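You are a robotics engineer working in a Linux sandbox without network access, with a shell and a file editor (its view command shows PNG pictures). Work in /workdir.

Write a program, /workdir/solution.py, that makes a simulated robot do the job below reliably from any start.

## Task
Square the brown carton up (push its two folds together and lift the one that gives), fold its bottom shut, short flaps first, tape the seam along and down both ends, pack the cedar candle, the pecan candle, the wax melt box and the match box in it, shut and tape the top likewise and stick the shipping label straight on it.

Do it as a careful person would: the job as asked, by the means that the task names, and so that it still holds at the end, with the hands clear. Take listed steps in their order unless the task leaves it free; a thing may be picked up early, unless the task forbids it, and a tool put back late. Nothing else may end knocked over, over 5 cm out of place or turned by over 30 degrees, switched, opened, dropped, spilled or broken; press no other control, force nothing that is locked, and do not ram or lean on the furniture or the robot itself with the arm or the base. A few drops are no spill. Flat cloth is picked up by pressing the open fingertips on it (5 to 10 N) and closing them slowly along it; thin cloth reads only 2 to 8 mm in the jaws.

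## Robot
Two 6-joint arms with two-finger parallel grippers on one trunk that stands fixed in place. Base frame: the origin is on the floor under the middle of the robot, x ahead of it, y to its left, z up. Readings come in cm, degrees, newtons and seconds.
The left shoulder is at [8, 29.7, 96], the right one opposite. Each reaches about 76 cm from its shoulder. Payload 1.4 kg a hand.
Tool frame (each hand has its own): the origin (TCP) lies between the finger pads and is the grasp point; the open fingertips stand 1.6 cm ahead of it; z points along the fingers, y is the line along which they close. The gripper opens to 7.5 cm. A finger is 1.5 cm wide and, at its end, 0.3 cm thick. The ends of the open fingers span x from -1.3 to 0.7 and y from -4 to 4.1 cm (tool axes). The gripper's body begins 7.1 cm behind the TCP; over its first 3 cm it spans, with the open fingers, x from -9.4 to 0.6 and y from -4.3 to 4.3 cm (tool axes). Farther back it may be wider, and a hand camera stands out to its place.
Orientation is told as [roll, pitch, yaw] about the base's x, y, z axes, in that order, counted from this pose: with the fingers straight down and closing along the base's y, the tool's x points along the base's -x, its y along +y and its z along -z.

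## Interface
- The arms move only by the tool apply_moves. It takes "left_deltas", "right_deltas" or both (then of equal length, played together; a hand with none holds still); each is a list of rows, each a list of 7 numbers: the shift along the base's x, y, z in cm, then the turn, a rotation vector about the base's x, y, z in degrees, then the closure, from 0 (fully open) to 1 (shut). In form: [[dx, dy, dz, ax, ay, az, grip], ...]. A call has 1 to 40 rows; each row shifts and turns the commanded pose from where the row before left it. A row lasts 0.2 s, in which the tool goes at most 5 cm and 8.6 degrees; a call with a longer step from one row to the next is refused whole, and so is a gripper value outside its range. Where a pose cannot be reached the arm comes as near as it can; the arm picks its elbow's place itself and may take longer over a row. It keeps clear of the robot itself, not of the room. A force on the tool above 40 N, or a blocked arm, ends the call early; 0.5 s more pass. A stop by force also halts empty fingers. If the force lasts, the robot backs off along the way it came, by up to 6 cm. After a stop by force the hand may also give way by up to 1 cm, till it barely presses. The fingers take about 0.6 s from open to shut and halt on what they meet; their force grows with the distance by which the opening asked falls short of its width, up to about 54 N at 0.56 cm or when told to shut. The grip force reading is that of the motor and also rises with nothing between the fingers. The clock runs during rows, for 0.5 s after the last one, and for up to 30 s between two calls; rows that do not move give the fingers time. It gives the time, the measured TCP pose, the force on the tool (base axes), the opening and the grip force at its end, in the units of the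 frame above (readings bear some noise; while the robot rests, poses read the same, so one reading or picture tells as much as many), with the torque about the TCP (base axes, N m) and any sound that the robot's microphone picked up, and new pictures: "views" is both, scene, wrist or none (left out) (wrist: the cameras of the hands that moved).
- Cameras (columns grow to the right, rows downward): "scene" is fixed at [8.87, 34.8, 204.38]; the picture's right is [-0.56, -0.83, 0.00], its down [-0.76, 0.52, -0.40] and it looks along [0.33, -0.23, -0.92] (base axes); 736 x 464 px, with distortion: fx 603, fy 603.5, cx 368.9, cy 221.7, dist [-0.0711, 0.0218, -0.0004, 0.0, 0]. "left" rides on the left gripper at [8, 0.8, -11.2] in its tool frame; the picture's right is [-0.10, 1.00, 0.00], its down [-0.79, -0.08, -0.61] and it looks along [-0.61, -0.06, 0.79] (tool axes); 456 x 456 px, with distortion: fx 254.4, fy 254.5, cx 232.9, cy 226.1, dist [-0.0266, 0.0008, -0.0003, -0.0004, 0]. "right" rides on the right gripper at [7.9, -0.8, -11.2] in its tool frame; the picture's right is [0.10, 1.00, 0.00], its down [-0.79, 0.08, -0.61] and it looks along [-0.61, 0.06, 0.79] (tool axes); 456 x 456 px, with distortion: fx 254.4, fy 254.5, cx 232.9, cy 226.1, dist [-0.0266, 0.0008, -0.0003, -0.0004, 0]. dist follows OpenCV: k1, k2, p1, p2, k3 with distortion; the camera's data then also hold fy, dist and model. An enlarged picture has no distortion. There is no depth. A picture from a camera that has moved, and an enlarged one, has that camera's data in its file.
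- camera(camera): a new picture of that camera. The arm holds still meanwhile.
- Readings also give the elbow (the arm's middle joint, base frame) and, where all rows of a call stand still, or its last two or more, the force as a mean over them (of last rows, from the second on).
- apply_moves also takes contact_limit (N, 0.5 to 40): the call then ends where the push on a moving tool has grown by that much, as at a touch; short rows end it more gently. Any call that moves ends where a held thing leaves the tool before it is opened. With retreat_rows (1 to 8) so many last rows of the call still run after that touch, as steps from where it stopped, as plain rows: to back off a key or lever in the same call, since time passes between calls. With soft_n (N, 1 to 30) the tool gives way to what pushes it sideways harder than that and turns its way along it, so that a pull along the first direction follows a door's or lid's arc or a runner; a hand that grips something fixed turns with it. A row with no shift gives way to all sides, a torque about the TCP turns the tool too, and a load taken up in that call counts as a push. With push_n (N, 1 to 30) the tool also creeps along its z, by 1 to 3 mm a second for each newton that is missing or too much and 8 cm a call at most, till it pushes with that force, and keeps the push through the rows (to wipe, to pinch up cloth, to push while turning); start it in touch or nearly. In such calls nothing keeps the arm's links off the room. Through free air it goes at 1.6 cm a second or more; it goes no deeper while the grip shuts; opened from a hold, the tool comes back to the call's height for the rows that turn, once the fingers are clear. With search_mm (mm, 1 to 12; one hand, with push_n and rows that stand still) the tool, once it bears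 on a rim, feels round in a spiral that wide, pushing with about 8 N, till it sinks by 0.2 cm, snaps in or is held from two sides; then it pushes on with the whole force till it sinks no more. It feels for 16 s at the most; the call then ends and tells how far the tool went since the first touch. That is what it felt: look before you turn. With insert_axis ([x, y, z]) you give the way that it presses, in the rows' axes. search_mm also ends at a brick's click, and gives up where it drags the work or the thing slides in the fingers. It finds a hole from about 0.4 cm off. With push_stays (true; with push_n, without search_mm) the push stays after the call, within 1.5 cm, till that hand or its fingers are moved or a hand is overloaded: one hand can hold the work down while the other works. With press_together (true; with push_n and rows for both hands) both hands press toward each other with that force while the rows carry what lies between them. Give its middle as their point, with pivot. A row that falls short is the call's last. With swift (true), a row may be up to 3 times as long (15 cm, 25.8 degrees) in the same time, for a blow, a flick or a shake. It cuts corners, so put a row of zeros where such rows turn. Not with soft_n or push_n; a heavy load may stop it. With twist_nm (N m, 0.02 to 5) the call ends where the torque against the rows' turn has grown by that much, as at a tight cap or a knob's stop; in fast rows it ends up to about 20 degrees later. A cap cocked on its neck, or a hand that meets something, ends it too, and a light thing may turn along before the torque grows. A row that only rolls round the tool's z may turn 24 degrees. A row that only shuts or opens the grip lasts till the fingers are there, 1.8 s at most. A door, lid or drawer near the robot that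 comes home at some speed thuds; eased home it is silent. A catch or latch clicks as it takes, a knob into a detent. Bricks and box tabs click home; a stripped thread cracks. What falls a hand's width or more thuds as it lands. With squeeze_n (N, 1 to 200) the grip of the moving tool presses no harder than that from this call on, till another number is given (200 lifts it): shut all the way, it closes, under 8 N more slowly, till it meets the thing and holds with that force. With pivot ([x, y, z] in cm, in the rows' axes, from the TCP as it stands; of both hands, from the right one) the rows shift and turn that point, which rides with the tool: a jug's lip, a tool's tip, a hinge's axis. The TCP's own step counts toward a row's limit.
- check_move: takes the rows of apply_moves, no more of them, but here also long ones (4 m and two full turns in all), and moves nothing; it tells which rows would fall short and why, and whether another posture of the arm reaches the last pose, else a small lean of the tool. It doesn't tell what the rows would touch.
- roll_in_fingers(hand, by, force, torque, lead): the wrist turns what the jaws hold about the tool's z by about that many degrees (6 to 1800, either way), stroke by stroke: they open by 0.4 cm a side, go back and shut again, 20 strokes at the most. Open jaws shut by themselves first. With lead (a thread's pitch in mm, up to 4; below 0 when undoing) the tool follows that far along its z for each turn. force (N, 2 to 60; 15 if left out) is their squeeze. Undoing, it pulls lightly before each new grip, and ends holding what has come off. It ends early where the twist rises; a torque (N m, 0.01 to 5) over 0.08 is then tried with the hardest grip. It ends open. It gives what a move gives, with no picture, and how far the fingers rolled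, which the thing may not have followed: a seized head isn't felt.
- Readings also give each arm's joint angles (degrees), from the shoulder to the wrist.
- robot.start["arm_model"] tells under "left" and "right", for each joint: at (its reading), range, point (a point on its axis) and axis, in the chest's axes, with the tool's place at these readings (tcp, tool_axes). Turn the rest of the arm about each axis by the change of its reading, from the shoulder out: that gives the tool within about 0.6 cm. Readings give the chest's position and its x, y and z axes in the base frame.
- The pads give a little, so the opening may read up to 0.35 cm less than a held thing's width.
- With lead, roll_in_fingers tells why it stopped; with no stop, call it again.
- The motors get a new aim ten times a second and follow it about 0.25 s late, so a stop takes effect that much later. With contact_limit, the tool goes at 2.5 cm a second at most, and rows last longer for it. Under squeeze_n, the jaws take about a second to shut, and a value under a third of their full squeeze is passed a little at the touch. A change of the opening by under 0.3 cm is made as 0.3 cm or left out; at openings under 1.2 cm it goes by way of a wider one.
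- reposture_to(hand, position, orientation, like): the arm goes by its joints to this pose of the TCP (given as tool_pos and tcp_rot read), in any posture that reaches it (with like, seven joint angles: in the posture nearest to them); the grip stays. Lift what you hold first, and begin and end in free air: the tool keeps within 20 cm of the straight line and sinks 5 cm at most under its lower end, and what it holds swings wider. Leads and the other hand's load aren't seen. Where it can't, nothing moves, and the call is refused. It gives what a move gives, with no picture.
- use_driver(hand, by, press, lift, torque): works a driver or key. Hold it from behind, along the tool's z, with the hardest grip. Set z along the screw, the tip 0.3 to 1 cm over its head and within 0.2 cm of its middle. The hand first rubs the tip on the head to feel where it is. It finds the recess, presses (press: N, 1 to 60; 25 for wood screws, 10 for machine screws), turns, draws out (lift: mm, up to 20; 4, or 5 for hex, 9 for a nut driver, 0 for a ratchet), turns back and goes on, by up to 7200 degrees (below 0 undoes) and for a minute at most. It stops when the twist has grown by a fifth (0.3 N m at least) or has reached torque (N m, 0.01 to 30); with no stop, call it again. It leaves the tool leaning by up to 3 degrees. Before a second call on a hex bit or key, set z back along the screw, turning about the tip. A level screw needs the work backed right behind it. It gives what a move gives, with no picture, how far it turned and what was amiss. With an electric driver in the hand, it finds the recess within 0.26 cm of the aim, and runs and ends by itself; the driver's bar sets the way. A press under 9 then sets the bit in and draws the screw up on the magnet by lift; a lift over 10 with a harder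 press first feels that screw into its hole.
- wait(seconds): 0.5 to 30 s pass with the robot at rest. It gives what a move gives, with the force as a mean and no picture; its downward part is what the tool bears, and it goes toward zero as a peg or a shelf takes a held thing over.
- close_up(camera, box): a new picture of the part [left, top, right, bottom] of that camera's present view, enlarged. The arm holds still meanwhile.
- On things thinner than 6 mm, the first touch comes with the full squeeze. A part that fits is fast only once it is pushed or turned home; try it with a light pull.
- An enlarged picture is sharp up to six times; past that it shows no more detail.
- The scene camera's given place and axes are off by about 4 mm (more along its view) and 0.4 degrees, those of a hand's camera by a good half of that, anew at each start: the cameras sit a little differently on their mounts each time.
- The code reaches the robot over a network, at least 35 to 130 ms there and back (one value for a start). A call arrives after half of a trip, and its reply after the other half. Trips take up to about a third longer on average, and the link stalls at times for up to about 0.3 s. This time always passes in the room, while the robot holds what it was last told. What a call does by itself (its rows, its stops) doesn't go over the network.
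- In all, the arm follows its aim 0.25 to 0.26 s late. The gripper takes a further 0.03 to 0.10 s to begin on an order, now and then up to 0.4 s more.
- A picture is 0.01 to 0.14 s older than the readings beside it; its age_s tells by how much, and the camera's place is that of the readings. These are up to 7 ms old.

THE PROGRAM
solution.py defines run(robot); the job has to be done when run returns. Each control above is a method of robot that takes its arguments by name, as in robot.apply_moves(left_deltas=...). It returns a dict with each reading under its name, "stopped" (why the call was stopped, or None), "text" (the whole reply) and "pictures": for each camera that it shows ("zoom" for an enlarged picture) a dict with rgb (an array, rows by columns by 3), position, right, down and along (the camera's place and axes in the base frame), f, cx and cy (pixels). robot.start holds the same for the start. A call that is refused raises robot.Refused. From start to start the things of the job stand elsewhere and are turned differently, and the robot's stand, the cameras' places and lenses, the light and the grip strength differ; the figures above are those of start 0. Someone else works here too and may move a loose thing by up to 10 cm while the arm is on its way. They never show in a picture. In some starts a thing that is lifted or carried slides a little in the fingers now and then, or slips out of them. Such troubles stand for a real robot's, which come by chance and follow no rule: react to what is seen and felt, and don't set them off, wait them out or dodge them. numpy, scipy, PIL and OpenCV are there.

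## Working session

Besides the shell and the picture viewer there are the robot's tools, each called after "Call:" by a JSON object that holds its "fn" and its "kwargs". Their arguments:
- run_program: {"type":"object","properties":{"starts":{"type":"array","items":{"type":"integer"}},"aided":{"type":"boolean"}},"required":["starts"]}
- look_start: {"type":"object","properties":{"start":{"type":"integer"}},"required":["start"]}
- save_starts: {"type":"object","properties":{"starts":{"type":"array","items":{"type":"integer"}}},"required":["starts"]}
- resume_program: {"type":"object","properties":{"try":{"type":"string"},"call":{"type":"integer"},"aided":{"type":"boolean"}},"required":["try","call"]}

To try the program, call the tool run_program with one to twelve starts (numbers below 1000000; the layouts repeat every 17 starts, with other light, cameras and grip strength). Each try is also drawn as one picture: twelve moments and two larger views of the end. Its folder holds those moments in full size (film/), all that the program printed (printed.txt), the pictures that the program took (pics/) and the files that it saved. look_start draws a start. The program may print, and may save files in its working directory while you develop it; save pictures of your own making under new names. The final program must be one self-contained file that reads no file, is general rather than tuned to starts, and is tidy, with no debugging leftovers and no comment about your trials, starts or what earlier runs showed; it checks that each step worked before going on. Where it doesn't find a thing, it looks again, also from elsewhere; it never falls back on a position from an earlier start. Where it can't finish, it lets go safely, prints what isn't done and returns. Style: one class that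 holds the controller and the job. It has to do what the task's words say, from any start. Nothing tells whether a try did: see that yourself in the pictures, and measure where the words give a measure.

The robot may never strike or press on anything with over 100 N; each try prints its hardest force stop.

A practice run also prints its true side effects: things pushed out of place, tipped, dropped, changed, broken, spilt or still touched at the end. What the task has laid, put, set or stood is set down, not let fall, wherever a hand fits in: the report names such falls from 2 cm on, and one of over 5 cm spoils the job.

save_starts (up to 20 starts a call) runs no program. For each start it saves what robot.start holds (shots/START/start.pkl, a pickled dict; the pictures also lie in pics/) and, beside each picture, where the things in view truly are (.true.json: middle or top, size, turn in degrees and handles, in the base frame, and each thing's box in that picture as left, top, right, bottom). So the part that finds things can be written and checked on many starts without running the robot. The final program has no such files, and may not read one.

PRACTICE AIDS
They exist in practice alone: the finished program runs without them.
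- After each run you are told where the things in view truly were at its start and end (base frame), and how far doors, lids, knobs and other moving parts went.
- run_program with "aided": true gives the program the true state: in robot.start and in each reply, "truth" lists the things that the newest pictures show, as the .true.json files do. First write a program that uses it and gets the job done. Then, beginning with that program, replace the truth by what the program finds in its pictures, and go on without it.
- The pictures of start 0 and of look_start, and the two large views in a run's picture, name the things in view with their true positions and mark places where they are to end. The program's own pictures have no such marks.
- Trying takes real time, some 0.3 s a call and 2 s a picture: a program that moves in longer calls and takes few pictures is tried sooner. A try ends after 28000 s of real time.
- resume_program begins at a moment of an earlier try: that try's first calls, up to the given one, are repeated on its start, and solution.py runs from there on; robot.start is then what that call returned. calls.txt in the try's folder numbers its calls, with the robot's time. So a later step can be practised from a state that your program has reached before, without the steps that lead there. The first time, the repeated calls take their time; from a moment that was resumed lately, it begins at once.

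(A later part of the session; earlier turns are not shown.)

```bash
cd /workdir && cat src/p1_ctl.py
```

```text
class Packer:
    """The controller of the two arms, and the job."""

    def __init__(self, robot):
        self.robot = robot
        self.reply = robot.start
        self.errors = {hand: 0 * ARM_ERRORS for hand in SIDE}
        self.scene, self.scene_fix = robot.start['pictures']['scene'], np.eye(4)
        self.aim = {hand: self.read(hand) for hand in SIDE}
        self.sent, self.unsure = dict(self.aim), set()
        self.lenses = {hand: moved_picture(robot.start['pictures'][hand], inverse(self.read(hand))) for hand in SIDE}
        self.weight = {hand: NO_WEIGHT for hand in SIDE}
        self.closure = {hand: 0. for hand in SIDE}
        self.load = {hand: NO_LOAD for hand in SIDE}
        self.world = {'robot': (pose((5.5, 0, 75.3)), vec(13.5, 42.5, 15)),
                      'mast': (pose((-4, 0, 150)), vec(7, 7, 62)),
                      **{hand + ' shoulder': (pose(arm_base(hand) + X), vec(5, 5, 4.5)) for hand in SIDE},
                      'table': (pose((70, 0, TABLE - 20)), vec(50, 120, 20))}
        self.carton, self.folds, self.angle, self.card = None, {}, FLAT, CARD_TINT
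        self.items, self.packed, self.strips = {}, {}, set()
        self.packing = self.gun = self.gun_home = self.label = self.label_hold = None
        self.held = self.grip = self.lost_at = None
        self.setbacks, self.random = 0, np.random.default_rng(0)

    # ---- readings

    def call(self, name, **arguments):
        reply = getattr(self.robot, name)(**arguments)
        if 'left_tool_pos' in reply:
            self.reply = reply
        return reply

    def read(self, hand):
        turn = Rotation.from_euler('xyz', self.reply[hand + '_tcp_rot'], degrees=True).as_matrix()
        return pose(self.reply[hand + '_tool_pos'], turn @ DOWN)

    def measured(self, hand):
        return true_pose(hand, self.read(hand), self.errors[hand])

    def joints(self, hand, M, give=0.):
        errors = self.errors[hand]
        return solve_joints(hand, M)[0], solve_joints(hand, inverse(base_error(hand, errors)) @ M, errors[:6], give)[1]

    def lag(self, hand, point=FINGERTIP):
        """How far this point of the tool has come to rest short of its aim."""
        return apply(self.aim[hand], point) - apply(self.measured(hand), point)

    def tip(self, hand):
        return apply(self.measured(hand), FINGERTIP)

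    def gap(self, hand):
        return self.reply[hand + '_finger_gap']

    def force(self, hand):
        return np.array(self.reply[hand + '_wrist_force'], float)

    def place_carton(self, K, folds=None, angle=None):
        """Notes the carton's pose, and such of its flaps' angles and its walls' angle as have changed."""
        self.carton, self.folds, self.angle = K, {**self.folds, **(folds or {})}, angle or self.angle
        self.world.update(carton_plates(K, self.folds, self.angle))

    def place_item(self, name, M):
        self.items[name], self.world['item ' + name] = M, (M, ITEMS[name][2] / 2)

    # ---- moving

    def bearing(self, hand, M):
        """The command that brings the hand to M, given the arm's errors and the weight of what it holds."""
        weight, centre = self.weight[hand]
        return read_pose(hand, loaded(hand, M, weight * Z, apply(M, centre)) if weight else M, self.errors[hand])

    def follow(self, paths, gaps=None, step=2.5, turn=6., hold=1, **options):
        """Takes the hands through their waypoints in step with each other. False if the robot stopped short."""
        for hand, gap in (gaps or {}).items():
            self.closure[hand] = float(np.clip(1 - gap / 7.5, 0, 1))
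        paths = {hand: [self.aim[hand], *paths.get(hand, [self.aim[hand]])] for hand in {**paths, **(gaps or {})}}
        rows = in_step(paths, step, turn)
        self.aim.update({hand: poses[-1] for hand, poses in rows.items()})
        rows = {hand: [self.sent[hand]] + [self.bearing(hand, M) for M in poses[1:]] for hand, poses in rows.items()}
        rows = in_step(rows, min(1.5 * step, 4.9), min(1.5 * turn, 8.5))
        rows = {hand: poses + poses[-1:] * hold for hand, poses in rows.items()}
        for first in range(0, max(map(len, rows.values())) - 1, 40):
            part = {hand: poses[first:first + 41] for hand, poses in rows.items()}
            deltas = {hand + '_deltas': [np.r_[B[:3, 3] - A[:3, 3], rotvec(B[:3, :3] @ A[:3, :3].T),
                                               self.closure[hand]].tolist() for A, B in zip(poses, poses[1:])]
                      for hand, poses in part.items()}
            reply = self.call('apply_moves', **deltas, **options)
            short = {key.split()[0]: int(re.search(r'\d+', text).group()) for key, text in reply.items() if 'out of reach' in key}
            for hand, poses in part.items():
                self.sent[hand] = self.read(hand) if reply['stopped'] else poses[min(short.values(), default=-1) - (hand in short)]
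                if reply['stopped'] or short:
                    self.aim[hand] = self.measured(hand)
                    self.unsure.add(hand)
            self.check_hold()
            if reply['stopped'] or short:
                return False
        return True

    def settle(self, hand):
        """After a call that ended early the commanded pose is known only roughly: sets it anew, in free air."""
        if hand in self.unsure:
            M = self.sent[hand]
            turn = Rotation.from_matrix(M[:3, :3] @ DOWN).as_euler('xyz', degrees=True)
            with contextlib.suppress(self.robot.Refused):
                if not self.call('reposture_to', hand=hand, position=M[:3, 3].tolist(), orientation=turn.tolist())['stopped']:
                    self.unsure.remove(hand)
        return True

    def check_hold(self):
        name = self.held
        if name and self.gap('left') < (ITEMS[name][2][1] if name in ITEMS else HANDLE_WIDTH) - 1.2 and not self.dry:
            self.let_go()
            self.lost_at = np.r_[self.tip('left')[:2], TRAY]
            raise RuntimeError(f'the {name} slipped out of the fingers')

    def let_go(self):
        self.held, self.load['left'], self.weight['left'] = None, NO_LOAD, NO_WEIGHT

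    def move(self, hand, *poses, gap=None, **options):
        return self.follow({hand: poses or [self.aim[hand]]}, None if gap is None else {hand: gap}, **options)

    def reach(self, hand, M, step=1.):
        """Takes the hand to M, leading it by what it trails."""
        self.move(hand, shifted(M, self.lag(hand).clip(-.8, .8)), step=step)
        for _ in range(2):
            off = apply(M, FINGERTIP) - self.tip(hand)
            if np.linalg.norm(off) > .2:
                self.move(hand, shifted(self.aim[hand], off.clip(-.7, .7)), step=step)

    def balls(self, hand, q, gap=None):
        gap = self.gap(hand) if gap is None else gap
        return arm_balls(hand, q, np.vstack([hand_balls(hand, gap), self.load[hand]]))

    def clearances(self, hand, q, gap=None, skip=()):
        """For each of these joint angles: how near the arm comes to each known thing, and to the other arm."""
        balls = self.balls(hand, q, gap)
        near = [box_gap(balls, box) for name, box in self.world.items() if not name.startswith(tuple(skip))]
        if 'arm' not in skip:
            other = OTHER[hand]
            near.append(arm_gap(balls, self.balls(other, solve_joints(other, self.aim[other])[0])))
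        return np.stack(near, -1)

    def clear_of(self, points, skip=('table', 'carton')):
        """How near these points, or balls, come to the other things."""
        balls = np.c_[points, 0 * points[:, 0]][:, :4]
        return min(box_gap(balls, box) for name, box in self.world.items() if not name.startswith(skip))

    def room(self, hand, poses, gap=None, skip=('arm',)):
        """The least room along a path in cm, where four degrees from a joint's limit count as one."""
        q, margin = self.joints(hand, densified(poses))
        leap = np.abs(np.diff(q, axis=0)).max(initial=0)
        return min(margin.min() / 4, margin.min() - 3, (60 - leap) / 4, self.clearances(hand, q, gap, skip).min())

    def rooms(self, hand, paths, gap, skip=(), touched=None, give=0):
        """For many paths of equal length: the least room along each, and the arm's balls at each of their poses.

        Touched lists a box for each pose, which only the fingers may meet. Give: degrees that the wrist needs to press.
        """
        q, margin = self.joints(hand, np.asarray(paths), give)
        balls = self.balls(hand, q, gap)
        room = np.minimum(margin.min(1), 70 - np.abs(np.diff(q, axis=1)).max((1, 2), initial=0)) / 4
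        room = np.minimum(room, self.joints(hand, np.asarray(paths))[1].min(1) - 3)
        live = room > -2
        for name, box in self.world.items():
            if not name.startswith(tuple(skip)):
                room[live] = np.minimum(room[live], box_gap(balls[live], box).min(1, initial=9))
        for k, box in enumerate(touched or ()):
            room[live] = np.minimum(room[live], .8 + box_gap(balls[live, k, TIP_BALLS:], box))
        return room, balls

    def way_out(self, hand, M, gap, skip=()):
        """The pose in free air to which a short straight way leads from M, away from all that is near."""
        ways = np.array([*(unit(vec(*v)) for v in itertools.product((-1, 0, 1), (-1, 0, 1), (0, 1)) if any(v)), -M[:3, 2]])
        lengths = np.array([0, .7, 1.5, 2.5, 4, 6, 8.5])
        poses = np.array([[shifted(M, way * length) for length in lengths] for way in ways])
        q, margin = self.joints(hand, poses)
        near = np.minimum(self.clearances(hand, q, gap, skip), FREE_AIR)
        loss = (np.minimum(near[:, :1], 1.5) - near).clip(0).max(-1) + (min(3, margin[0, 0]) - margin).clip(0)
        score = near.min(-1) - 3 * np.maximum.accumulate(loss, axis=1) - .06 * lengths
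        return poses[np.unravel_index(score.argmax(), score.shape)]

    def plan(self, hand, first, last, gap, skip, detour):
        """Tool poses that lead from the first to the last clear of everything, by way of random waypoints if need be."""
        ends = solve_joints(hand, np.array([first, last]))[0]
        tight, weight = self.clearances(hand, ends, gap, skip), vec(3, 3, 2, 1.3, 1.3, .8)
        leg = lambda a, b: np.linspace(a, b, 2 + int(np.linalg.norm((b - a) * weight) / 6))[1:]

        def free(q):
            gone = np.linalg.norm((q[:, None] - ends) * weight, axis=-1)
            return (self.clearances(hand, q, gap, skip) >= np.minimum(wanted, (tight - .3 + .02 * gone[..., None]).min(1))).all(-1)

        for wanted, count in ((3, 60), (2.5, 150), (1.5, 300), (1, 500)):
            vias = ends[0] + (ends[1] - ends[0]) * self.random.uniform(-.2, 1.2, (count, 1)).clip(0, 1)
            vias += self.random.normal(size=(count, 6)) * self.random.uniform(10, 60, (count, 1)) / weight
            vias = vias.clip(JOINT_LOW + 8, JOINT_HIGH - 8)
            nodes, sound = np.vstack([ends, vias[free(vias)]]), set()
            cost = np.linalg.norm((nodes[:, None] - nodes) * weight, axis=-1) ** (1 if wanted == 3 else 2)
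            cost[0, 1] *= not detour
            for _ in range(count):
                before, route = dijkstra(cost, indices=0, return_predecessors=True)[1], [1]
                if before[1] < 0:
                    break
                while route[0]:
                    route.insert(0, before[route[0]])
                legs = {(a, b): leg(nodes[a], nodes[b]) for a, b in zip(route, route[1:])}
                for (a, b), q in legs.items():
                    if (a, b) in sound or (free(q[::5]).all() and free(q).all()):
                        sound.add((a, b))
                    else:
                        cost[a, b] = cost[b, a] = 0
                if sound >= set(legs):
                    return list(arm_frames(hand, np.vstack(list(legs.values())))[0])
        raise RuntimeError(f'no free way for the {hand} hand')

    def travel(self, hand, goal, gap=None, skip=()):
        """Takes the hand out into free air, through it, and in to the goal."""
        if self.joints(hand, goal)[1] < 0:
            raise RuntimeError(f'the {hand} hand cannot reach its next place')
        widest = max(self.gap(hand), gap or 0)
        for detour in range(3):
            first, last = self.way_out(hand, self.aim[hand], self.gap(hand), skip), self.way_out(hand, goal, widest, skip)
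            way, kept = self.plan(hand, first, last, widest, skip, detour), [first]
            for here, after in zip(way, way[1:]):
                if steps_between(kept[-1], after, 4, 8) > 1:
                    kept.append(here)
            if ((np.allclose(first, self.aim[hand]) or self.move(hand, first, step=1.5, hold=0)) and self.settle(hand)
                    and self.move(hand, *kept[1:], last, gap=gap, step=4, turn=8)
                    and (np.allclose(last, goal) or self.move(hand, goal, step=1.5))):
                return
        raise RuntimeError(f'the {hand} hand is held up on its way')

    def park(self, hand, target=None):
        """Takes the hand out of the other one's way, to where the arm hides little of the target from the scene camera."""
        target = vec(45, 0, TABLE + 5) if target is None else target
        places = [(swing, out, z) for swing in (20, 40, 60, 80, 100) for out, z in ((22, 101), (30, 104))]
        poses = np.array([pose(arm_base(hand) * (1, 1, 0) + rot(Z, SIDE[hand] * swing) @ (out, 0, z), leaning(SIDE[hand] * swing, 20))
                          for swing, out, z in places])
        points = grid(pose(target), np.linspace(-15, 15, 7), np.linspace(-20, 20, 9))
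        hides = [hidden(self.scene['position'], points, balls + (0, 0, 0, 1)).mean()
                 for balls in self.balls(hand, solve_joints(hand, poses)[0])]
        goal = poses[np.argmin(np.array(hides) + np.linspace(0, .06, len(poses)))]
        if np.linalg.norm(self.aim[hand][:3, 3] - goal[:3, 3]) > 2:
            self.travel(hand, goal)
```

```bash
cd /workdir && cat src/p3_open.py; cat dev/e_flip.py; cat dev/flips.py; cat dev/flip.py
```

```text
    # ---- squaring the carton up

    def best(self, options, score, what):
        """The option with the highest score, which is its room in cm."""
        room, choice = max(((score(option), k) for k, option in enumerate(options)))
        self.log_(what, options[choice] if 'square' not in what else [], room)
        if room < -1.5:
            raise RuntimeError(f'no room to {what}')
        return options[choice]

    def fold_pose(self, hand, flat, angle, along, outward, lean=None, standoff=0.):
        """The pose of a shut hand with the edge of its fingertips in the crease of its fold, the short walls at this angle."""
        if hand == 'left':
            point = (along, LENGTH / 2 + standoff + np.interp(angle, [0, 60], [.3, .7]), np.interp(angle, [80, 95], [0, .5]))
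            usual = -np.clip(angle - 66, 34, 50)
        else:
            point, usual = (along, -LENGTH / 2 - WIDTH * cos(angle) - standoff - .3, WIDTH * sin(angle)), 15
        return tip_pose(apply(flat, point), leaning(heading(flat[:, 0]), outward, usual if lean is None else lean))

    def opening_place(self, flat):
        """Where the carton has room to be bent over, and to be taken up after it has slid to the right meanwhile."""
        def room(frame):
            clear = min(self.clear_of(plate_points(carton_plates(lying(frame, a), angle=a))) for a in (70, OVERBEND))
            hands = [self.room(hand, [self.fold_pose(hand, frame, angle, 0, 26 - 4 * SIDE[hand]) for angle in (90, 125)], 0,
                               ('arm', 'table', 'carton')) for hand in SIDE]
            beside = self.clear_of(apply(frame, vec((0, -LENGTH / 2 - 4, 5))))
            return min(2, clear, *hands) + .25 * min(beside - 6, 0) - .03 * np.linalg.norm(frame[:2, 3] - (middle, 0))
        middle = np.clip(44, self.edge + 11, self.bench[0] + 3)
        frames = [pose((middle + x, self.bench[1] + y, TABLE), rot(Z, yaw)) for x in (-3, 0, 3)
                  for y in (-5, -3, -1, 1, 4) for yaw in (-6, heading(flat[:, 0]) / 2)]
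        return self.best(frames, room, 'open the carton')

    def fold_stances(self, flat):
        """How much room the hands have to meet the folds, where along them, and how far each leans outward and sideways."""
        def room(hand, along, stance):
            entry = self.fold_pose(hand, flat, 0, along, *stance, ENTRY_GAP)
            awkward = np.abs(vec(along, *stance) - (0, 10, FOLD_LEANS[hand][0])) @ (.03, .015, .03)
            return min(.6, self.room(hand, [shifted(entry, 6 * Z), entry], 0, ('arm', 'table', 'carton'))) - awkward

        def best(along):
            found = {hand: max((room(hand, along, stance), stance) for stance in itertools.product((0, 10, 20, 30), FOLD_LEANS[hand]))
                     for hand in SIDE}
            return min(found.values())[0], along, {hand: stance for hand, (_, stance) in found.items()}
        return max(map(best, (-3, 0, 3)))

    def slide_flat(self):
        """Presses on the flat carton with both hands, and slides it to where they have more room at its folds."""
        def room(frame):
            K = lying(frame, FLAT)
            clear = self.clear_of(plate_points(carton_plates(K, angle=FLAT)))
            return min(self.fold_stances(frame)[0] if clear > 0 else clear - 2, K[0, 3] - self.edge - 8) - .01 * apart(frame, flat)

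        def pressing(frame, rise=0., force=np.zeros(3)):
            return [loaded(hand, tip_pose(apply(frame, (0, 9 * side - WIDTH / 2, 2 * CARD + rise)), leaning(0, 20, -12 * side)), force)
                    for hand, side in SIDE.items()]

        def run(*states, step):
            self.follow(dict(zip(SIDE, zip(*states))), step=step, hold=2)

        for _ in self.till_still(hands=SIDE, bent=.2):
            for hand, M in zip(SIDE, pressing(lying_frame(self.carton, self.angle), 4 + WIDTH * sin(self.angle))):
                self.travel(hand, M, gap=0)
        flat = lying_frame(self.carton, self.angle)
        goal = self.best([pose(self.bench + (x, y, 0), rot(Z, yaw)) @ pose(WIDTH / 2 * Y) for x in (-6, -3, 0) for y in (-1, 1, 3, 5)
                          for yaw in (-8, 0, 8)], room, 'reach the folds')
        self.place_carton(lying(goal, FLAT), angle=FLAT)
        force = 2.5 * unit(self.carton[:3, 3] - lying(flat, FLAT)[:3, 3]) - 6 * Z
        run(pressing(flat), pressing(flat, 0, -6 * Z), step=.45)
        self.note_('pressed')
        run(pressing(flat, 0, force), pressing(goal, 0, force), step=.7)
        self.note_('slid')
        run(pressing(goal), pressing(goal, 5), step=1)
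        self.see_lying()

    def meet_folds(self, higher):
        """Feels for the table beside each fold, raises the right fingertips, and pushes the carton against them.

        Higher: how far above the crease they are to meet it.
        """
        at = lambda hand, standoff=ENTRY_GAP: self.fold_pose(hand, flat, 0, along, *stances[hand], standoff)
        if self.angle < 5:
            self.place_carton(lying(lying_frame(self.carton, self.angle), FLAT), angle=FLAT)
        for _ in self.till_still(hands=SIDE, bent=.2):
            flat = lying_frame(self.carton, self.angle)
            room, along, stances = self.fold_stances(flat)
            self.log_('stances', [along, *stances['left'], *stances['right']], room)
            if room < -1:
                raise RuntimeError('no room to reach the folds')
            for hand in SIDE:
                self.travel(hand, shifted(at(hand), 7 * Z), gap=0)
        flat = lying_frame(self.carton, self.angle)
        across, lean = flat[:3, 1], stances['right'][1]
        self.follow({hand: [shifted(at(hand), 3 * Z)] for hand in SIDE}, step=1.5)
        places = {hand: shifted(at(hand), self.lag(hand) * (1, 1, 0)) for hand in SIDE}
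        self.follow({hand: [shifted(M, 3 * Z), shifted(M, -1.2 * Z)] for hand, M in places.items()}, step=.45, hold=2)
        floor = {hand: np.clip(self.tip(hand)[2] - TABLE, -1.2, 1.2) for hand in SIDE}
        height = WIDTH * sin(self.angle) + CARD + higher - .6 * sin(max(lean, 0))
        self.move('right', shifted(places['right'], (floor['right'] + .3) * Z), step=.5)
        for _ in range(8):
            missing = TABLE + floor['right'] + height - self.tip('right')[2]
            if abs(missing) < .08:
                break
            self.move('right', shifted(self.aim['right'], .7 * missing * Z), step=.3)
        self.log_('raised', missing * 100, list(floor.values()))
        shift = (self.tip('right') - apply(at('right', 0), FINGERTIP)) @ across - WIDTH * (1 - cos(self.angle))
        flat = shifted(flat, shift * across)
        stand = shifted(at('left', 0), floor['left'] * Z)
        self.move('left', loaded('left', stand, -2 * across - 2 * Z), loaded('left', stand, -7 * across - 3 * Z), step=.5, hold=2)
        self.log_('met', [100 * (self.tip(h)[2] - TABLE - floor[h]) for h in SIDE], self.span())
        return flat, along, floor, stances

    def span(self):
        return np.linalg.norm(self.tip('left') - self.tip('right'))

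    def raise_walls(self, higher):
        """Pushes the folds together, lifts the right one, and takes the walls past upright."""
        flat, along, floor, stances = self.meet_folds(higher)
        goal = self.opening_place(flat)

        def pushing(angle, push, slid=0., lift=0., drag=0., leant=1., rock=0.):
            frame = blend(flat, goal, slid)
            outward = {'left': np.interp(slid, [0, 1], [stances['left'][0], 22]),
                       'right': np.interp(angle, [15, 75], [stances['right'][0], 30])}
            left, right = (shifted(blend(self.fold_pose(hand, frame, angle, along, *stances[hand]),
                                         self.fold_pose(hand, frame, angle, along, outward[hand]), leant), floor[hand] * Z) for hand in SIDE)
            right = shifted(turned(right, apply(right, FINGERTIP), frame[:3, 0], rock), lift * Z)
            force = push * unit(apply(left, FINGERTIP) - apply(right, FINGERTIP))
            extra = drag * unit(goal[:3, 3] - flat[:3, 3]) - np.interp(angle, [75, 90], [1 if drag else 6, 0]) * Z
            return loaded('left', left, extra - force * (1, 1, 0)), loaded('right', right, force)

        def run(*states, step=1., hold=1):
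            return self.follow(dict(zip(SIDE, zip(*states))), step=step, turn=3, hold=hold)

        def opens():
            run(pushing(FLAT, 7, lift=.6, leant=0), pushing(FLAT, 7, lift=3, leant=.3), pushing(FLAT, 8, lift=4), step=.6)
            for push, lift, rocks in ((15, 4, [0]), (20, 3, [0]), (24, 3, [0, -12, 6])):
                pushes = [pushing(FLAT, push, lift=lift, rock=rock) for rock in rocks]
                if not (self.gripped(35.5, 1.6) and run(*pushes, step=.6, hold=2) and self.gripped(34.5, 2.5)):
                    break
                run(pushing(30, 14), pushing(45, 10), step=.7)
                self.log_('45', push, [self.span(), self.tip('right')[2] - TABLE])
                if self.gripped(32, 2.1) and self.tip('right')[2] > TABLE + 7:
                    return True
            return False

        if (self.gripped(LENGTH + WIDTH + .3, 1.2) and opens()
                and run(pushing(60, 7.5), pushing(75, 6), pushing(95, 5)) and self.gripped(24.5, 3)
                and run(pushing(95, 5, .05, drag=2), pushing(95, 5, 1, drag=2)) and self.gripped(24, 3.5)):
            run(pushing(110, 5, 1), pushing(124, 5, 1), hold=3)
            self.note_(124, self.span())
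            run(pushing(110, 2, 1), pushing(95, 1, 1), pushing(80, 0, 1), step=1.5)
            self.place_carton(lying(goal, 80), angle=80)
        elif self.gripped(35.5, 1.4):
            run(pushing(FLAT, 6, lift=.5, leant=0), pushing(FLAT, 2, lift=.5, leant=0))
        else:
            self.follow({hand: [self.measured(hand)] for hand in SIDE}, step=1)
        aside = flat[:3, 1] * (.7 if self.span() > 28 else 3.5)
        self.follow({hand: [shifted(self.measured(hand) if self.span() > 28 else self.aim[hand], SIDE[hand] * aside * far + rise * Z)
                            for far, rise in ((1, .7), (1.6, 7))] for hand in SIDE})

    def see_lying(self):
        """Finds the carton lying on its front wall, at whatever angle its walls stand."""
        flat, found = lying_frame(self.carton, self.angle), []
        for angle in (self.angle, FLAT, 30, 60, 85):
            self.place_carton(lying(flat, angle), angle=angle)
            found.append((self.look_at_carton(doubt=12 if found else 4, bent=8), self.carton, self.angle))
            if found[0][0] > GOOD_FIT + .12:
                return
            for hand in SIDE:
                self.park(hand, flat[:3, 3])
        match, K, angle = max(found, key=lambda sight: sight[0])
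        self.place_carton(K, angle=angle)
        if match < POOR_FIT:
            raise RuntimeError('the carton is lost from sight')

    def gripped(self, span, slack):
        """Whether the two hands' fingertips are so far apart."""
        return abs(self.span() - span) < slack

    def bend_over(self, farthest):
        """Presses on top of the lying carton and takes it over to the farthest angle."""
        angle, flat = self.angle, lying_frame(self.carton, self.angle)
        way, across = np.sign(farthest - angle), flat[:3, 1]

        def on_top(at, press, push=0., lift=0.):
            point = apply(flat, (0, 4 - LENGTH / 2 - WIDTH * cos(at), WIDTH * sin(at) + 2 * CARD + lift))
            return loaded('right', tip_pose(point, leaning(heading(flat[:, 0]), 22, 0)), way * push * across - press * Z)

        self.travel('right', on_top(angle, 0, lift=4), gap=2)
        self.move('right', on_top(angle, 4, 1), step=1)
        self.move('right', *(on_top(at, np.interp(past, [-15, 0, 30, 60], [6, 9, 8, 6]), np.interp(past, [-15, 10, 40], [2.5, 3, 0]))
                             for at in np.linspace(angle, farthest, 8)[1:] for past in [way * (at - 90)]), step=1, hold=3)
        self.note_('bent')
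        self.move('right', *(on_top(90 + part * (farthest - 90), 3 * part) for part in (.75, .5, .25, .1)),
                  on_top(90, 0, lift=4), step=1)
        self.place_carton(lying(flat, 88), angle=88)

    def square_up(self):
        """Opens the flat carton, and bends it so far over that it springs back square."""
        for higher in (.12, .12, .25, 0):
            for enough in (.1, -.3):
                if self.angle < 50 and self.fold_stances(lying_frame(self.carton, self.angle))[0] < enough:
                    self.slide_flat()
            if self.angle < 50:
                self.raise_walls(higher)
                self.see_lying()
        if self.angle < 50:
            raise RuntimeError('the carton does not open')
        farthest = 124
        for _ in range(4):
            if abs(self.angle - 90) < 2.5:
                return
            farthest = min(farthest + 1.5 * (90 - self.angle), 155) if self.angle < 90 else 72 - 1.5 * (self.angle - 90)
            self.bend_over(farthest)
            if self.look_at_carton(doubt=3, bent=6) < GOOD_FIT:
                self.see_lying()
        if abs(self.angle - 90) > 6:
            raise RuntimeError('the carton does not stay square')
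QUIET=True
def fold_shut(c,end):
    c.stand_carton(c.work_place(end)); c.note_('STOOD')
    raise SystemExit
Packer.fold_shut=fold_shut
def experiment(c):
    try: c.do_job()
    except SystemExit: pass
import sys
exec(open('/workdir/dev/lib.py').read())
tb=lambda K: heading((K[2,2],K[2,1]))%360
for run in sys.argv[2:]:
  for d in sorted(glob.glob(f'/workdir/runs/{run}_*')):
    L=logged(d); log=open(d+'/log.txt').read().replace('\n',' ')
    for m in list(re.finditer(r'<hold: \[0.0 ([^\]]*)\]\S* (\S+)> <pinch: ([^>]*)> #(\d+)[^<]*(?:<skew[^>]*> *)+#(\d+)',log))[:int(sys.argv[1])]:
        a,b=int(m.group(4)),int(m.group(5)); out=[]
        for n in [a]+list(range(a+4,b)):
            K,w=trueK(L[n]); low=plate_corners(carton_plates(K,None,w))[:,2].min()-76
            out.append(f"{tb(K):.0f}"+(f"^{low:.1f}" if low>.15 else ''))
        A=trueK(L[a])[0]; F=np.linalg.norm((np.array(L[a+5]['left_wrist_force'])-L[a+5]['right_wrist_force'])[:2])/2 if 'left_wrist_force' in L[a+5] else 0
        print(d[-3:],a,m.group(1),m.group(3),f'F{F:.0f}',' '.join(out),f'w{trueK(L[a])[1]:.0f}>{w:.0f}',fm(A[:2,3],0),round(heading(A[:,0])),fm(K[:2,3],0),round(heading(K[:,0])))
import sys
exec(open('/workdir/dev/lib.py').read())
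r,a,b=sys.argv[1],int(sys.argv[2]),int(sys.argv[3])
L=logged(r); c=ctl(r,'s2')
for n in range(a,b+1):
    x=L.get(n)
    if not x or 'left_tool_pos' not in x: continue
    c.reply=x
    try: K,w=trueK(x)
    except Exception as e: print(n,'no truth'); continue
    Ki=inverse(K); out=[]
    for h in SIDE:
        W=K@wall_frame(h,w); out.append(f"{h[0]} {fm(apply(Ki,c.tip(h)))} w{fm(apply(inverse(W),c.tip(h)))} F{fm(c.force(h),0)}")
    print(n,f"w{w:.0f} K{fm(K[:3,3])} yaw{heading(K[:,0]):.0f} tilt{np.degrees(np.arcsin(K[2,0])):.0f} tumble{heading((K[2,2],K[2,1])):.0f} low{plate_corners(carton_plates(K,None,w))[:,2].min()-76:.1f} |",' | '.join(out))
```

```bash
cd /workdir && python3 dev/flips.py 1 079 080 081 082 083 084 2>&1 | cut -c1-200; diff <(cat bak/src_083/p4_turn.py) src/p4_turn.py | head -120
```

```text
120 70 3.0 0.0 [40 15 15 40 15 15]  F7 90 90 90 91^0.2 90 90 90 w88>86 [44 -13] 98 [38 -4] 76
121 88 -2.8 -3.0 [40 15 15 40 45 45]  F3 90 90 90 90 90 90 90 w88>74 [45 -7] 97 [41 0] 81
127 77 3.0 0.0 [40 15 15 40 15 15]  F3 90 90 90 90 90 90 90 w90>90 [39 -15] 93 [38 -5] 84
129 84 -2.8 -3.0 [40 15 15 32 75 75]  F2 90 90 98 109 100 99 95 w88>77 [48 -10] 92 [52 3] 69
130 83 3.0 0.0 [40 15 15 40 15 15]  F6 90 91 91 94 90 90 90 w88>88 [43 -13] 93 [39 -4] 75
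131 87 3.0 0.0 [40 15 15 40 15 15]  F5 90 93^0.2 94 94 90 90 90 w91>86 [47 -3] 101 [45 2] 75
133 88 3.0 0.0 [40 15 15 40 15 15]  F4 90 90 91 92 90 90 90 w90>90 [42 -15] 94 [39 -4] 80
135 74 -2.8 -3.0 [40 30 30 40 30 30]  F4 90 113 141 196 180 180 180 w88>69 [45 2] 86 [46 1] 98
140 82 -2.8 -3.0 [40 15 15 32 30 30]  F5 90 116 150 200 270 270 270 270 270 w88>73 [42 -5] 91 [44 -5] 101
24,25c24,25
<     def carry(self, goal, holds, lift):
<         """Takes the carton between two fingertips, on which it can turn, and sets it down at the goal.
---
>     def way_to(self, goal, count=12):
>         return carry_path(self.carton, goal, plate_corners(carton_plates(np.eye(4), self.folds)), count)
27,29c27,38
<         Holds: the poses in the carton's frame on whose x axis the fingertips may lie, the best one first.
<         """
<         corners = plate_corners(carton_plates(np.eye(4), self.folds))
---
>     def carry_plan(self, goal):
>         """The room that the hands have to carry the carton to the goal, the hold for it, and each hand's style."""
>         way, plans = self.way_to(goal, 5), []
>         for hold in carton_holds(self.carton, goal):
>             rooms, styles = zip(*(self.pinch_style(hand, way, hold) for hand in SIDE))
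>             plans.append((min(rooms), hold, dict(zip(SIDE, styles))))
>             if min(rooms) > ENOUGH_ROOM:
>                 break
>         return max(plans, key=lambda plan: plan[0])
> 
>     def carry(self, goal):
>         """Takes the carton between two fingertips, on which it can turn, and sets it down at the goal."""
31d39
<         found = lambda hold: {hand: self.pinch_style(hand, carry_path(self.carton, goal, corners, lift, 5), hold) for hand in SIDE}
33,35c41,42
<             hold = holds[self.best(range(len(holds)), lambda k: min(.5, *(room for room, _ in found(holds[k]).values())) - .4 * k,
<                                    'hold the carton')]
<             style = {hand: best for hand, (_, best) in found(hold).items()}
---
>             room, hold, style = self.carry_plan(goal)
>             self.log_('hold', hold, room)
36a44,45
>             if room < -1.5:
>                 raise RuntimeError('no room to hold the carton')
39,40c48,49
<         K = self.carton
<         way, axle = carry_path(K, goal, corners, lift), (K @ hold)[:3, 0]
---
>         K, push = self.carton, PINCH if self.strips else LIGHT_PINCH
>         way, axle = self.way_to(goal), (K @ hold)[:3, 0]
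46c55
<         paths = {hand: [loaded(hand, shifted(M, lags[hand]), -SIDE[hand] * PINCH * (at @ hold)[:3, 0])
---
>         paths = {hand: [loaded(hand, shifted(M, lags[hand]), -SIDE[hand] * push * (at @ hold)[:3, 0])
61a71,84
>     def flap_grips(self, hand, goal):
>         """For several places on each upright flap: the room that the hand has to take the carton by it to the goal, the wall,
>         the hand's poses and the arm's balls on the way."""
>         K, angle = self.carton, self.angle
>         stages = (K, angle, -2), (K, angle, 3), (blend(K, goal, .5), (angle + 90) / 2, 3), (goal, 90, 3), (goal, 90, -2)
>         leans, rolls = np.array(list(itertools.product(range(-50, 51, 10), (0, 180)))).T
>         for wall, along in itertools.product(WALLS, (-.3, 0, .3)):
>             places = [at @ flap_frame(wall, round(K[2, 2]), 0, bent) @ pose((along * WALLS[wall], 0, FLAP - depth))
>                       for at, bent, depth in stages]
>             paths = np.array([places @ tip_pose(0, rot(Y, lean) @ DOWN @ rot(Z, roll)) for lean, roll in zip(leans, rolls)])
>             room, balls = self.rooms(hand, paths, 5, ['carton'])
>             room = np.minimum(room, self.rooms(hand, paths[:, :2], 5, ['carton ' + wall])[0]).clip(max=2) - .015 * np.abs(leans)
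>             yield room.max(), wall, paths[room.argmax()], balls[room.argmax()]
> 
63,70c86,89
<         """Takes the standing carton by its two upright short flaps, draws it square, and slides it to the goal."""
<         def astride(hand, style, K, angle, depth):
<             turn = spun(style[0], 1) @ pose(R=DOWN) @ spun(style[1])
<             return K @ flap_frame(hand, round(K[2, 2]), 0, angle) @ tip_pose((FLAP - depth) * Z, turn[:3, :3])
< 
<         def path(hand, style):
<             stages = (self.carton, self.angle, -2.5), (self.carton, self.angle, 3), (goal, 90, 3), (goal, 90, -2.5)
<             return [astride(hand, style, *stage) for stage in stages]
---
>         """Takes the standing carton by two of its upright flaps, draws it square, and slides it to the goal."""
>         def room(pair):
>             rooms, walls, paths, balls = zip(*pair)
>             return min(*rooms, arm_gap(*balls).min() - 3) - 5 * (walls[0] == walls[1]) + .05 * (np.linalg.norm((paths[0] - paths[1])[1, :3, 3]) - 20)
72d90
<         styles, chosen = list(itertools.product(range(-45, 46, 15), (0, 180))), {}
73a92,93
>             pair = self.best(list(itertools.product(*(self.flap_grips(hand, goal) for hand in SIDE))), room, 'draw the carton square')
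>             paths = {hand: path for hand, (_, _, path, _) in zip(SIDE, pair)}
75,79c95,97
<                 room = lambda style: min(2.5, self.room(hand, path(hand, style), 5, ('arm', 'carton ' + hand))) - .015 * abs(style[0])
<                 chosen[hand] = self.best(styles, room, 'draw the carton square')
<                 self.travel(hand, path(hand, chosen[hand])[0], gap=5)
<         _, down, there, up = ({hand: [path(hand, chosen[hand])[k]] for hand in SIDE} for k in range(4))
<         self.follow(down, step=1)
---
>                 self.travel(hand, paths[hand][0], gap=5)
>         stages = lambda *numbers: {hand: path[list(numbers)] for hand, path in paths.items()}
>         self.follow(stages(1), step=1)
82c100
<         self.follow(there, step=.8, turn=2, hold=2)
---
>         self.follow(stages(2, 3), step=.8, turn=2, hold=2)
85c103
<         self.follow(up, step=1.2)
---
>         self.follow(stages(4), step=1.2)
106a125,150
>     def next_turn(self, goal):
>         """Where to set the carton down after a quarter turn toward the goal; or first, where it lies too cramped for that."""
>         K, steps = self.carton, [goal]
>         near = lambda M: [standing(shifted(M, (x, y, 0)), self.folds) for x in (0, 2, -2, 4, -4) for y in (0, 3, -3)]
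>         yawed = lambda M, yaw: turned(M, M[:3, 3], Z, yaw - heading(M[:, 0]))
>         toward = lambda yaw, most: heading(K[:, 0]) + np.clip(wrap(yaw - heading(K[:, 0])), -most, most)
> 
>         def roomiest(places):
>             found = []
>             for M in sorted(places, key=lambda M: -min(self.carton_room(M), 2))[:6]:
>                 found.append((min(self.carton_room(M), self.carry_plan(M)[0]), M))
>                 if found[-1][0] > ENOUGH_ROOM:
>                     break
>             return max(found, key=lambda place: place[0])
> 
>         if (quarters(goal) - quarters(K)) % 2 == 0:
>             steps = [M for turn in (90, -90) for M in near(blend(K @ spun(180, 0), goal, .5) @ spun(turn, 0))]
>         elif not self.folds:
>             steps = near(yawed(shifted(goal, 2 * X), toward(heading(goal[:, 0]), 20)))
>         room, step = roomiest(steps)
>         if room < ENOUGH_ROOM:
>             more, aside = roomiest(near(yawed(pose(step[:3, 3], K[:3, :3]), toward(75, 35))))
```

```bash
cd /workdir && python3 dev/flips.py 4 084 2>&1 | cut -c1-160; python3 dev/flip.py 084.135 74 86; python3 dev/flip.py 084.121 88 99; ls runs | tail -30 | tr '\n' ' '; df -h /workdir | tail -1
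```

```text
120 70 3.0 0.0 [40 15 15 40 15 15]  F7 90 90 90 91^0.2 90 90 90 w88>86 [44 -13] 98 [38 -4] 76
120 85 -2.8 -3.0 [40 30 30 32 0 0]  F5 90 115 148 195 206 206 180 w86>77 [38 -4] 76 [35 0] 70
121 88 -2.8 -3.0 [40 15 15 40 45 45]  F3 90 90 90 90 90 90 90 w88>74 [45 -7] 97 [41 0] 81
121 111 -2.8 -3.0 [40 45 45 40 15 15]  F1 90 90 90 90 90 90 90 w74>75 [41 0] 81 [41 4] 73
121 134 -2.8 -3.0 [40 60 60 40 0 0]  F1 90 90 90 90 90 90 90 w75>76 [41 4] 73 [40 6] 67
121 165 -2.8 -3.0 [32 60 60 40 -15 -15]  F4 90 116 185 204 225 226 270 w92>85 [40 5] 67 [48 0] 56
127 77 3.0 0.0 [40 15 15 40 15 15]  F3 90 90 90 90 90 90 90 w90>90 [39 -15] 93 [38 -5] 84
127 92 -2.8 -3.0 [40 15 15 32 0 0]  F1 90 116 189 200 212 213 270 w90>85 [38 -5] 84 [42 -2] 89
127 116 -2.8 -3.0 [40 15 15 40 15 15]  F1 270 270 270 270 270 270 270 w85>81 [42 -2] 89 [39 -2] 89
127 140 -2.8 -3.0 [32 15 15 40 15 15]  F1 270 270 270 270 270 270 270 w81>77 [39 -2] 89 [37 -1] 88
129 84 -2.8 -3.0 [40 15 15 32 75 75]  F2 90 90 98 109 100 99 95 w88>77 [48 -10] 92 [52 3] 69
130 83 3.0 0.0 [40 15 15 40 15 15]  F6 90 91 91 94 90 90 90 w88>88 [43 -13] 93 [39 -4] 75
130 98 -2.8 -3.0 [40 30 30 32 0 0]  F5 90 115 144 195 205 205 180 w88>82 [39 -4] 75 [33 1] 64
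131 87 3.0 0.0 [40 15 15 40 15 15]  F5 90 93^0.2 94 94 90 90 90 w91>86 [47 -3] 101 [45 2] 75
131 102 -2.8 -3.0 [40 30 30 32 15 15]  F4 90 117 157 198 209 209 180 w86>86 [45 2] 75 [35 6] 58
133 88 3.0 0.0 [40 15 15 40 15 15]  F4 90 90 91 92 90 90 90 w90>90 [42 -15] 94 [39 -4] 80
133 102 -2.8 -3.0 [40 30 30 32 0 0]  F2 90 118 150 209 225 226 270 w90>86 [39 -4] 80 [40 -2] 73
133 125 -2.8 -3.0 [40 30 30 32 0 0]  F1 270 270 270 270 270 270 270 w86>77 [40 -2] 73 [39 -2] 79
133 154 -2.8 -3.0 [40 15 15 32 0 0]  F2 270 298 6 8 0 360 360 w91>68 [38 -2] 82 [39 -1] 52
135 74 -2.8 -3.0 [40 30 30 40 30 30]  F4 90 113 141 196 180 180 180 w88>69 [45 2] 86 [46 1] 98
140 82 -2.8 -3.0 [40 15 15 32 30 30]  F5 90 116 150 200 270 270 270 270 270 w88>73 [42 -5] 91 [44 -5] 101
140 115 -1.2 -3.0 [40 -15 -15 32 15 15]  F6 270 298 37 16^1.1 22 22 358 358 358 w90>89 [41 -1] 115 [35 -2] 94
75 w88 K[45.3 2.2 83.6] yaw86 tilt-0 tumble90 low-0.0 | l [12.8 -2.4 -2.7] w[-2.5 -2.2 -2.7] F[1 0 0] | r [-12.9 -2.6 -3.2] w[2.6 -2.4 -3.2] F[-2 0 2]
76 w88 K[45.3 2.2 83.6] yaw86 tilt-0 tumble90 low-0.0 | l [11.9 -2.6 -2.8] w[-2.7 -1.4 -2.8] F[1 0 1] | r [-12.2 -2.9 -3.0] w[2.8 -1.8 -3.0] F[-1 0 0]
77 w84 K[45.2 1.7 83.6] yaw86 tilt0 tumble90 low0.0 | l [11.2 -2.6 -3.0] w[-2.7 -0.5 -3.0] F[1 5 1] | r [-10.3 -2.6 -3.0] w[2.6 -0.1 -3.0] F[-2 -4 0]
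78 w84 K[42.9 3.2 88.9] yaw87 tilt-6 tumble113 low-0.1 | l [11.2 -2.4 -3.0] w[-2.4 -0.4 -3.0] F[-1 3 -2] | r [-10.3 -2.3 -2.9] w[2.3 0.0 -2.9] F[1 -5 -1]
79 w84 K[40.5 3.8 91.4] yaw79 tilt-6 tumble141 low-0.1 | l [11.2 -2.1 -3.2] w[-2.2 -0.5 -3.2] F[0 4 -2] | r [-10.2 -1.9 -3.0] w[1.9 0.1 -3.0] F[0 -4 0]
80 w83 K[38.7 3.8 90.0] yaw71 tilt-1 tumble-164 low-0.1 | l [11.3 -1.9 -3.7] w[-2.0 -0.5 -3.7] F[-1 5 1] | r [-10.1 -1.6 -3.7] w[1.7 0.2 -3.7] F[-3 -5 -2]
81 w69 K[45.4 0.6 88.4] yaw97 tilt-0 tumble180 low-0.1 | l [10.8 0.9 -3.4] w[0.7 -0.6 -3.4] F[-3 0 -1] | r [-5.0 -7.2 -5.3] w[8.7 2.6 -5.3] F[0 1 1]
82 w69 K[45.6 0.6 88.4] yaw98 tilt-0 tumble180 low-0.1 | l [10.9 0.9 -3.2] w[0.7 -0.6 -3.2] F[-1 1 -1] | r [-4.7 -7.2 -5.2] w[8.8 2.8 -5.2] F[-2 1 1]
83 w69 K[45.5 0.6 88.4] yaw98 tilt-0 tumble-180 low-0.1 | l [15.1 4.9 -3.4] w[2.9 -6.0 -3.4] F[-4 -2 -2] | r [-9.4 -10.0 -3.2] w[9.7 -2.6 -3.2] F[1 1 0]
85 w69 K[45.5 0.6 88.4] yaw98 tilt-0 tumble-180 low-0.1 | l [10.5 0.6 -13.9] w[0.6 -0.3 -13.9] F[3 0 1] | r [-9.4 -10.0 -3.2] w[9.7 -2.6 -3.2] F[2 1 1]
86 w69 K[45.6 0.6 88.4] yaw98 tilt-0 tumble180 low-0.0 | l [10.5 0.6 -13.9] w[0.6 -0.3 -13.9] F[3 -1 1] | r [-10.7 -0.5 -14.4] w[0.4 -0.4 -14.4] F[-2 -2 -2]
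89 w88 K[45.3 -7.5 83.6] yaw97 tilt-0 tumble90 low0.0 | l [13.2 -2.5 -3.1] w[-2.6 -2.6 -3.1] F[-3 1 0] | r [-12.2 -2.5 -2.8] w[2.4 -1.8 -2.8] F[1 -1 0]
90 w88 K[45.3 -7.5 83.6] yaw97 tilt-0 tumble90 low0.0 | l [12.5 -2.9 -2.9] w[-3.0 -1.9 -2.9] F[-2 1 0] | r [-11.5 -2.5 -2.6] w[2.5 -1.1 -2.6] F[1 -1 1]
91 w74 K[45.5 -8.3 83.4] yaw96 tilt-0 tumble90 low0.0 | l [11.9 -2.3 -2.8] w[-2.6 -0.7 -2.8] F[0 4 1] | r [-9.6 -2.7 -2.9] w[2.8 0.2 -2.9] F[0 -5 1]
92 w57 K[42.9 -5.2 87.2] yaw90 tilt-20 tumble90 low0.1 | l [8.6 4.6 -2.7] w[4.9 -0.9 -2.7] F[1 0 -2] | r [-9.2 -2.1 -2.8] w[2.5 -0.1 -2.8] F[2 -2 -2]
93 w74 K[41.5 0.4 83.4] yaw81 tilt0 tumble90 low0.0 | l [6.3 9.5 -2.3] w[10.3 1.3 -2.3] F[-2 -1 -2] | r [-12.6 10.0 -0.9] w[-10.2 0.8 -0.9] F[4 0 -1]
94 w74 K[41.5 0.4 83.4] yaw81 tilt0 tumble90 low0.0 | l [8.0 11.5 1.3] w[11.7 -0.8 1.3] F[-3 0 0] | r [-10.3 11.4 0.5] w[-10.8 3.4 0.5] F[-1 -1 -1]
95 w74 K[41.5 0.4 83.4] yaw81 tilt0 tumble90 low0.0 | l [8.8 9.1 6.7] w[9.2 -0.9 6.7] F[-4 0 -1] | r [-8.8 9.2 4.8] w[-8.3 4.2 4.8] F[-2 -1 0]
96 w74 K[41.5 0.4 83.4] yaw81 tilt0 tumble90 low0.0 | l [8.8 9.1 6.7] w[9.2 -0.9 6.7] F[-2 0 -1] | r [-8.7 9.0 5.0] w[-8.1 4.2 5.0] F[-2 -1 0]
97 w74 K[41.5 0.4 83.4] yaw81 tilt0 tumble90 low0.0 | l [14.8 8.6 7.6] w[7.1 -6.5 7.6] F[-5 -1 -1] | r [-14.0 8.3 6.2] w[-9.0 -1.0 6.2] F[2 1 0]
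99 w74 K[41.4 0.4 83.3] yaw81 tilt-0 tumble90 low-0.1 | l [34.5 16.7 -20.2] w[9.3 -27.7 -20.2] F[1 0 0] | r [-14.1 8.3 6.2] w[-9.0 -1.1 6.2] F[2 0 -1]
081_start132 081_start133 081_start134 082_start105 082_start120 082_start121 082_start128 082_start130 082_start133 083_start105 083_start120 083_start121 083_start127 083_start128 083_start129 083_start130 083_start131 083_start133 083_start135 083_start136 083_start140 084_start120 084_start121 084_start127 084_start129 084_start130 084_start131 084_start133 084_start135 084_start140 /dev/vda        252G  5.7G   76G   7% /
```

```bash
cd /workdir && cat src/p5_fold.py; sed -n 95,153p src/p8_job.py
```

```text
    # ---- folding the flaps

    def folding_styles(self, flap, angles):
        """For each hand: how much room it has to take this flap through these angles, and in which style."""
        (wall, end), K = flap, self.carton
        half, name = WALLS[wall] / 2 - 2, f'carton {wall} {end}'
        styles = np.array(list(itertools.product(np.linspace(-half, half, 7), range(0, 360, 10), (0, 5, 10), (5, 12, 20), (-20, 0, 20))))
        styles = styles[np.abs(cos(styles[:, 1])) > .45]
        paths = np.stack([palm_pose(K, end, wall, styles, angle) for angle in (angles[0], *angles)], 1)
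        paths[:, 0, 2, 3] += 3
        touched = [carton_plates(K, {flap: angle})[name] for angle in (angles[0], *angles)]
        cost = np.abs(styles - (0, 0, 3, 8, 0)) @ (.04, 0, .03, .02, .01) + .6 * sin(styles[:, 1]) ** 2
        scores = {hand: np.minimum(self.rooms(hand, paths, 0, [name], touched, 6)[0], 1.2) - cost for hand in SIDE}
        return {hand: (score.max(), styles[score.argmax()]) for hand, score in scores.items()}

    def fold(self, flap):
        """Lays the fingers flat on a flap's edge and strokes it over, pressing so that the carton stays in place."""
        wall, end = flap
        angles = np.linspace(self.folds.get(flap, 0), 84, 6)
        palm = lambda angle: palm_pose(self.carton, end, wall, style, angle)
        for _ in self.till_still():
            found = self.folding_styles(flap, angles)
            hand = max(SIDE, key=lambda hand: found[hand][0])
            room, style = found[hand]
            self.log_(f'fold {wall} {hand}', style, [found[hand][0] for hand in SIDE])
            if room < -2:
                raise RuntimeError(f'no room to fold the {wall} flap')
            self.park(OTHER[hand], self.carton[:3, 3])
            self.travel(hand, shifted(palm(angles[0]), 3 * Z), gap=0)
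        inward = (self.carton @ flap_frame(wall, end))[:3, 1]
        self.move(hand, shifted(palm(angles[0]), 1.3 * Z), step=1)
        offset = self.lag(hand) * (.7, .7, 0)
        for angle in angles:
            push = WALLS[wall] / LENGTH * np.interp(angle, [0, 20, 60], [13, 14, 9])
            slant = np.interp(angle, [0, 20, 45, 85], [5, 15, 15, 0])
            at = shifted(palm(angle), offset)
            self.move(hand, loaded(hand, at, push * (inward * sin(slant) - Z * cos(slant)), apply(at, PALM)), step=.6, turn=3)
            self.note_(int(angle), hs=[hand])
        self.move(hand, palm(70), palm(55), shifted(palm(40), 2 * Z), step=1.2)
        self.place_carton(self.carton, {flap: 46})
        self.carton_moved(flaps=[flap], doubt=3)

    def crease(self, flap):
        """Pinches a half-folded flap against the inside of its wall, so that it springs back no farther than level."""
        styles = np.array(list(itertools.product(range(-4, 5), range(-35, 36, 7), (-45, -35, -25, -12, 0, 12, 25), (0, 180))))
        for _ in self.till_still():
            paths = [creasing_path(self.carton, flap, style) for style in styles]
            scores = {hand: np.minimum(self.rooms(hand, paths, 4, ('carton left', 'carton right'))[0], 2)
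                      - np.abs(styles) @ (.03, .015, .007, 0) for hand in SIDE}
            hand = max(SIDE, key=lambda hand: scores[hand].max() + .3 * (hand == flap[0]))
            if scores[hand].max() < -2:
                raise RuntimeError(f'no room to crease the {flap[0]} flap')
            above, near, *down, pinched = paths[scores[hand].argmax()]
            self.log_(f'crease {hand}', styles[scores[hand].argmax()], [scores[hand].max() for hand in SIDE])
            self.park(OTHER[hand], self.carton[:3, 3])
            self.travel(hand, above, gap=6)
        self.move(hand, near, step=1.5)
        lag = self.lag(hand)
        for part in down[1:-1], down[-1:]:
            self.move(hand, *(loaded(hand, shifted(M, lag), -5 * Z) for M in part), step=.8)
            # Fingers that sink past the flap's edge would catch behind it.
            lag[2] += np.clip(apply(part[-1], FINGERTIP)[2] - self.tip(hand)[2] - .3, 0, 1.5)
        self.note_('astride', hs=[hand])
        creased = self.tip(hand)[2] < apply(pinched, FINGERTIP)[2] + 2
        if creased:
            any(self.move(hand, loaded(hand, shifted(pinched, lag), -5 * Z), gap=0, step=.3, hold=5, squeeze_n=25) for _ in range(3))
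            self.note_('pinched', hs=[hand])
            creased = .55 < self.gap(hand) < 2.2
        self.move(hand, shifted(down[-1], lag), gap=6, step=.4)
        self.move(hand, *down[-2::-1], above, step=1.5)
        if creased:
            self.place_carton(self.carton, {flap: 90})
        else:
            self.park(hand, self.carton[:3, 3])
        self.carton_moved(flaps=[flap] * (not creased), doubt=3)

    def fold_shut(self, end):
        """Stands the carton with this end up, and folds that end's flaps in, the short ones first."""
        place, flaps = self.work_place(end), [(wall, end) for wall in (*SIDE, *LONG_WALLS)]
        tries = dict.fromkeys(flaps, 0)
        enough = lambda flap: 35 if flap[0] in LONG_WALLS else np.interp(tries[flap], [2, 4], [80, 52])
        while flap := next((flap for flap in flaps if self.folds.get(flap, 0) <= enough(flap)), None):
            if tries[flap] == 5:
                raise RuntimeError(f'the {flap[0]} flap does not stay folded')
            self.stand_carton(place, 6 if flap[0] != 'left' and tries[flap] < 2 else 2.5 + min(tries[flap], 1))
            tries[flap] += 1
            (self.fold if self.folds.get(flap, 0) <= 35 else self.crease)(flap)
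            if flap[0] in LONG_WALLS and self.folds[flap] <= enough(flap):
                self.clear_hands()
                for short in flaps[:2]:
                    self.carton_moved(flaps=[short])
            self.move('left', *(shifted(M, self.lag('left') * (.5, .5, 0)) for M in dabs), step=1.2)
        self.park('left', self.carton[:3, 3])
        self.carton_moved()
        spot = self.label_spot()
        M = self.spot_label(self.picture('scene', box_corners(spot, (14, 12, 1))), spot, 4)
        self.log_('label lies', [] if M is None else inverse(spot) @ M, 0)
        if (M is None or abs(wrap(heading(M[:, 0]) - heading(spot[:, 0]), 180)) > 6) and not self.dry:
            raise RuntimeError('the label does not lie straight on the carton')

    # ---- the job

    def clear_hands(self):
        for hand in sorted(SIDE, key=lambda hand: -self.tip(hand)[2]):
            self.park(hand, None if self.carton is None else self.carton[:3, 3])

    def recover(self):
        """Stops pressing, puts down what the left hand holds, takes the hands away and looks at the carton."""
        self.aim = {hand: self.measured(hand) for hand in SIDE}
        self.follow({hand: [self.aim[hand]] for hand in SIDE}, step=1)
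        if self.held:
            self.park('right', self.carton[:3, 3])
        if self.held in ITEMS:
            self.put_on_tray(self.held, self.items[self.held])
        elif self.held:
            self.lay_gun(self.gun)
        self.clear_hands()
        if self.carton is not None:
            self.see_tumbled(self.carton)

    def attempt(self, what, step, *arguments):
        """Whether the step went through."""
        try:
            step(*arguments)
        except Exception as trouble:
            self.trouble_(trouble)
            print(f'Could not {what}: {trouble}.')
            return False
        return True

    def do_job(self):
        steps = [('find the carton', self.get_bearings), ('find the other things', self.survey),
                 ('square the carton up', self.square_up),
                 ('fold the bottom shut', self.fold_shut, -1), ('tape the bottom', self.tape_shut, -1),
                 *((f'pack the {name}', self.pack, name) for name in ITEMS),
                 ('fold the top shut', self.fold_shut, 1), ('tape the top', self.tape_shut, 1),
                 ('put the tape gun back', self.put_gun_back),
                 ('lay the label on', self.lay_label), ('press the label on', self.press_label)]
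        for done, step in enumerate(steps):
            if self.skip_(done): continue
            for self.setbacks in range(ATTEMPTS):
                if self.attempt(*step):
                    break
                self.attempt('clear the hands', self.recover)
            else:
                self.attempt('put the tape gun back', self.put_gun_back)
                print('Not done:', ', '.join(what for what, *_ in steps[done:]))
                return
            self.done_(done)
        print('The carton is packed, taped and labelled.')
```

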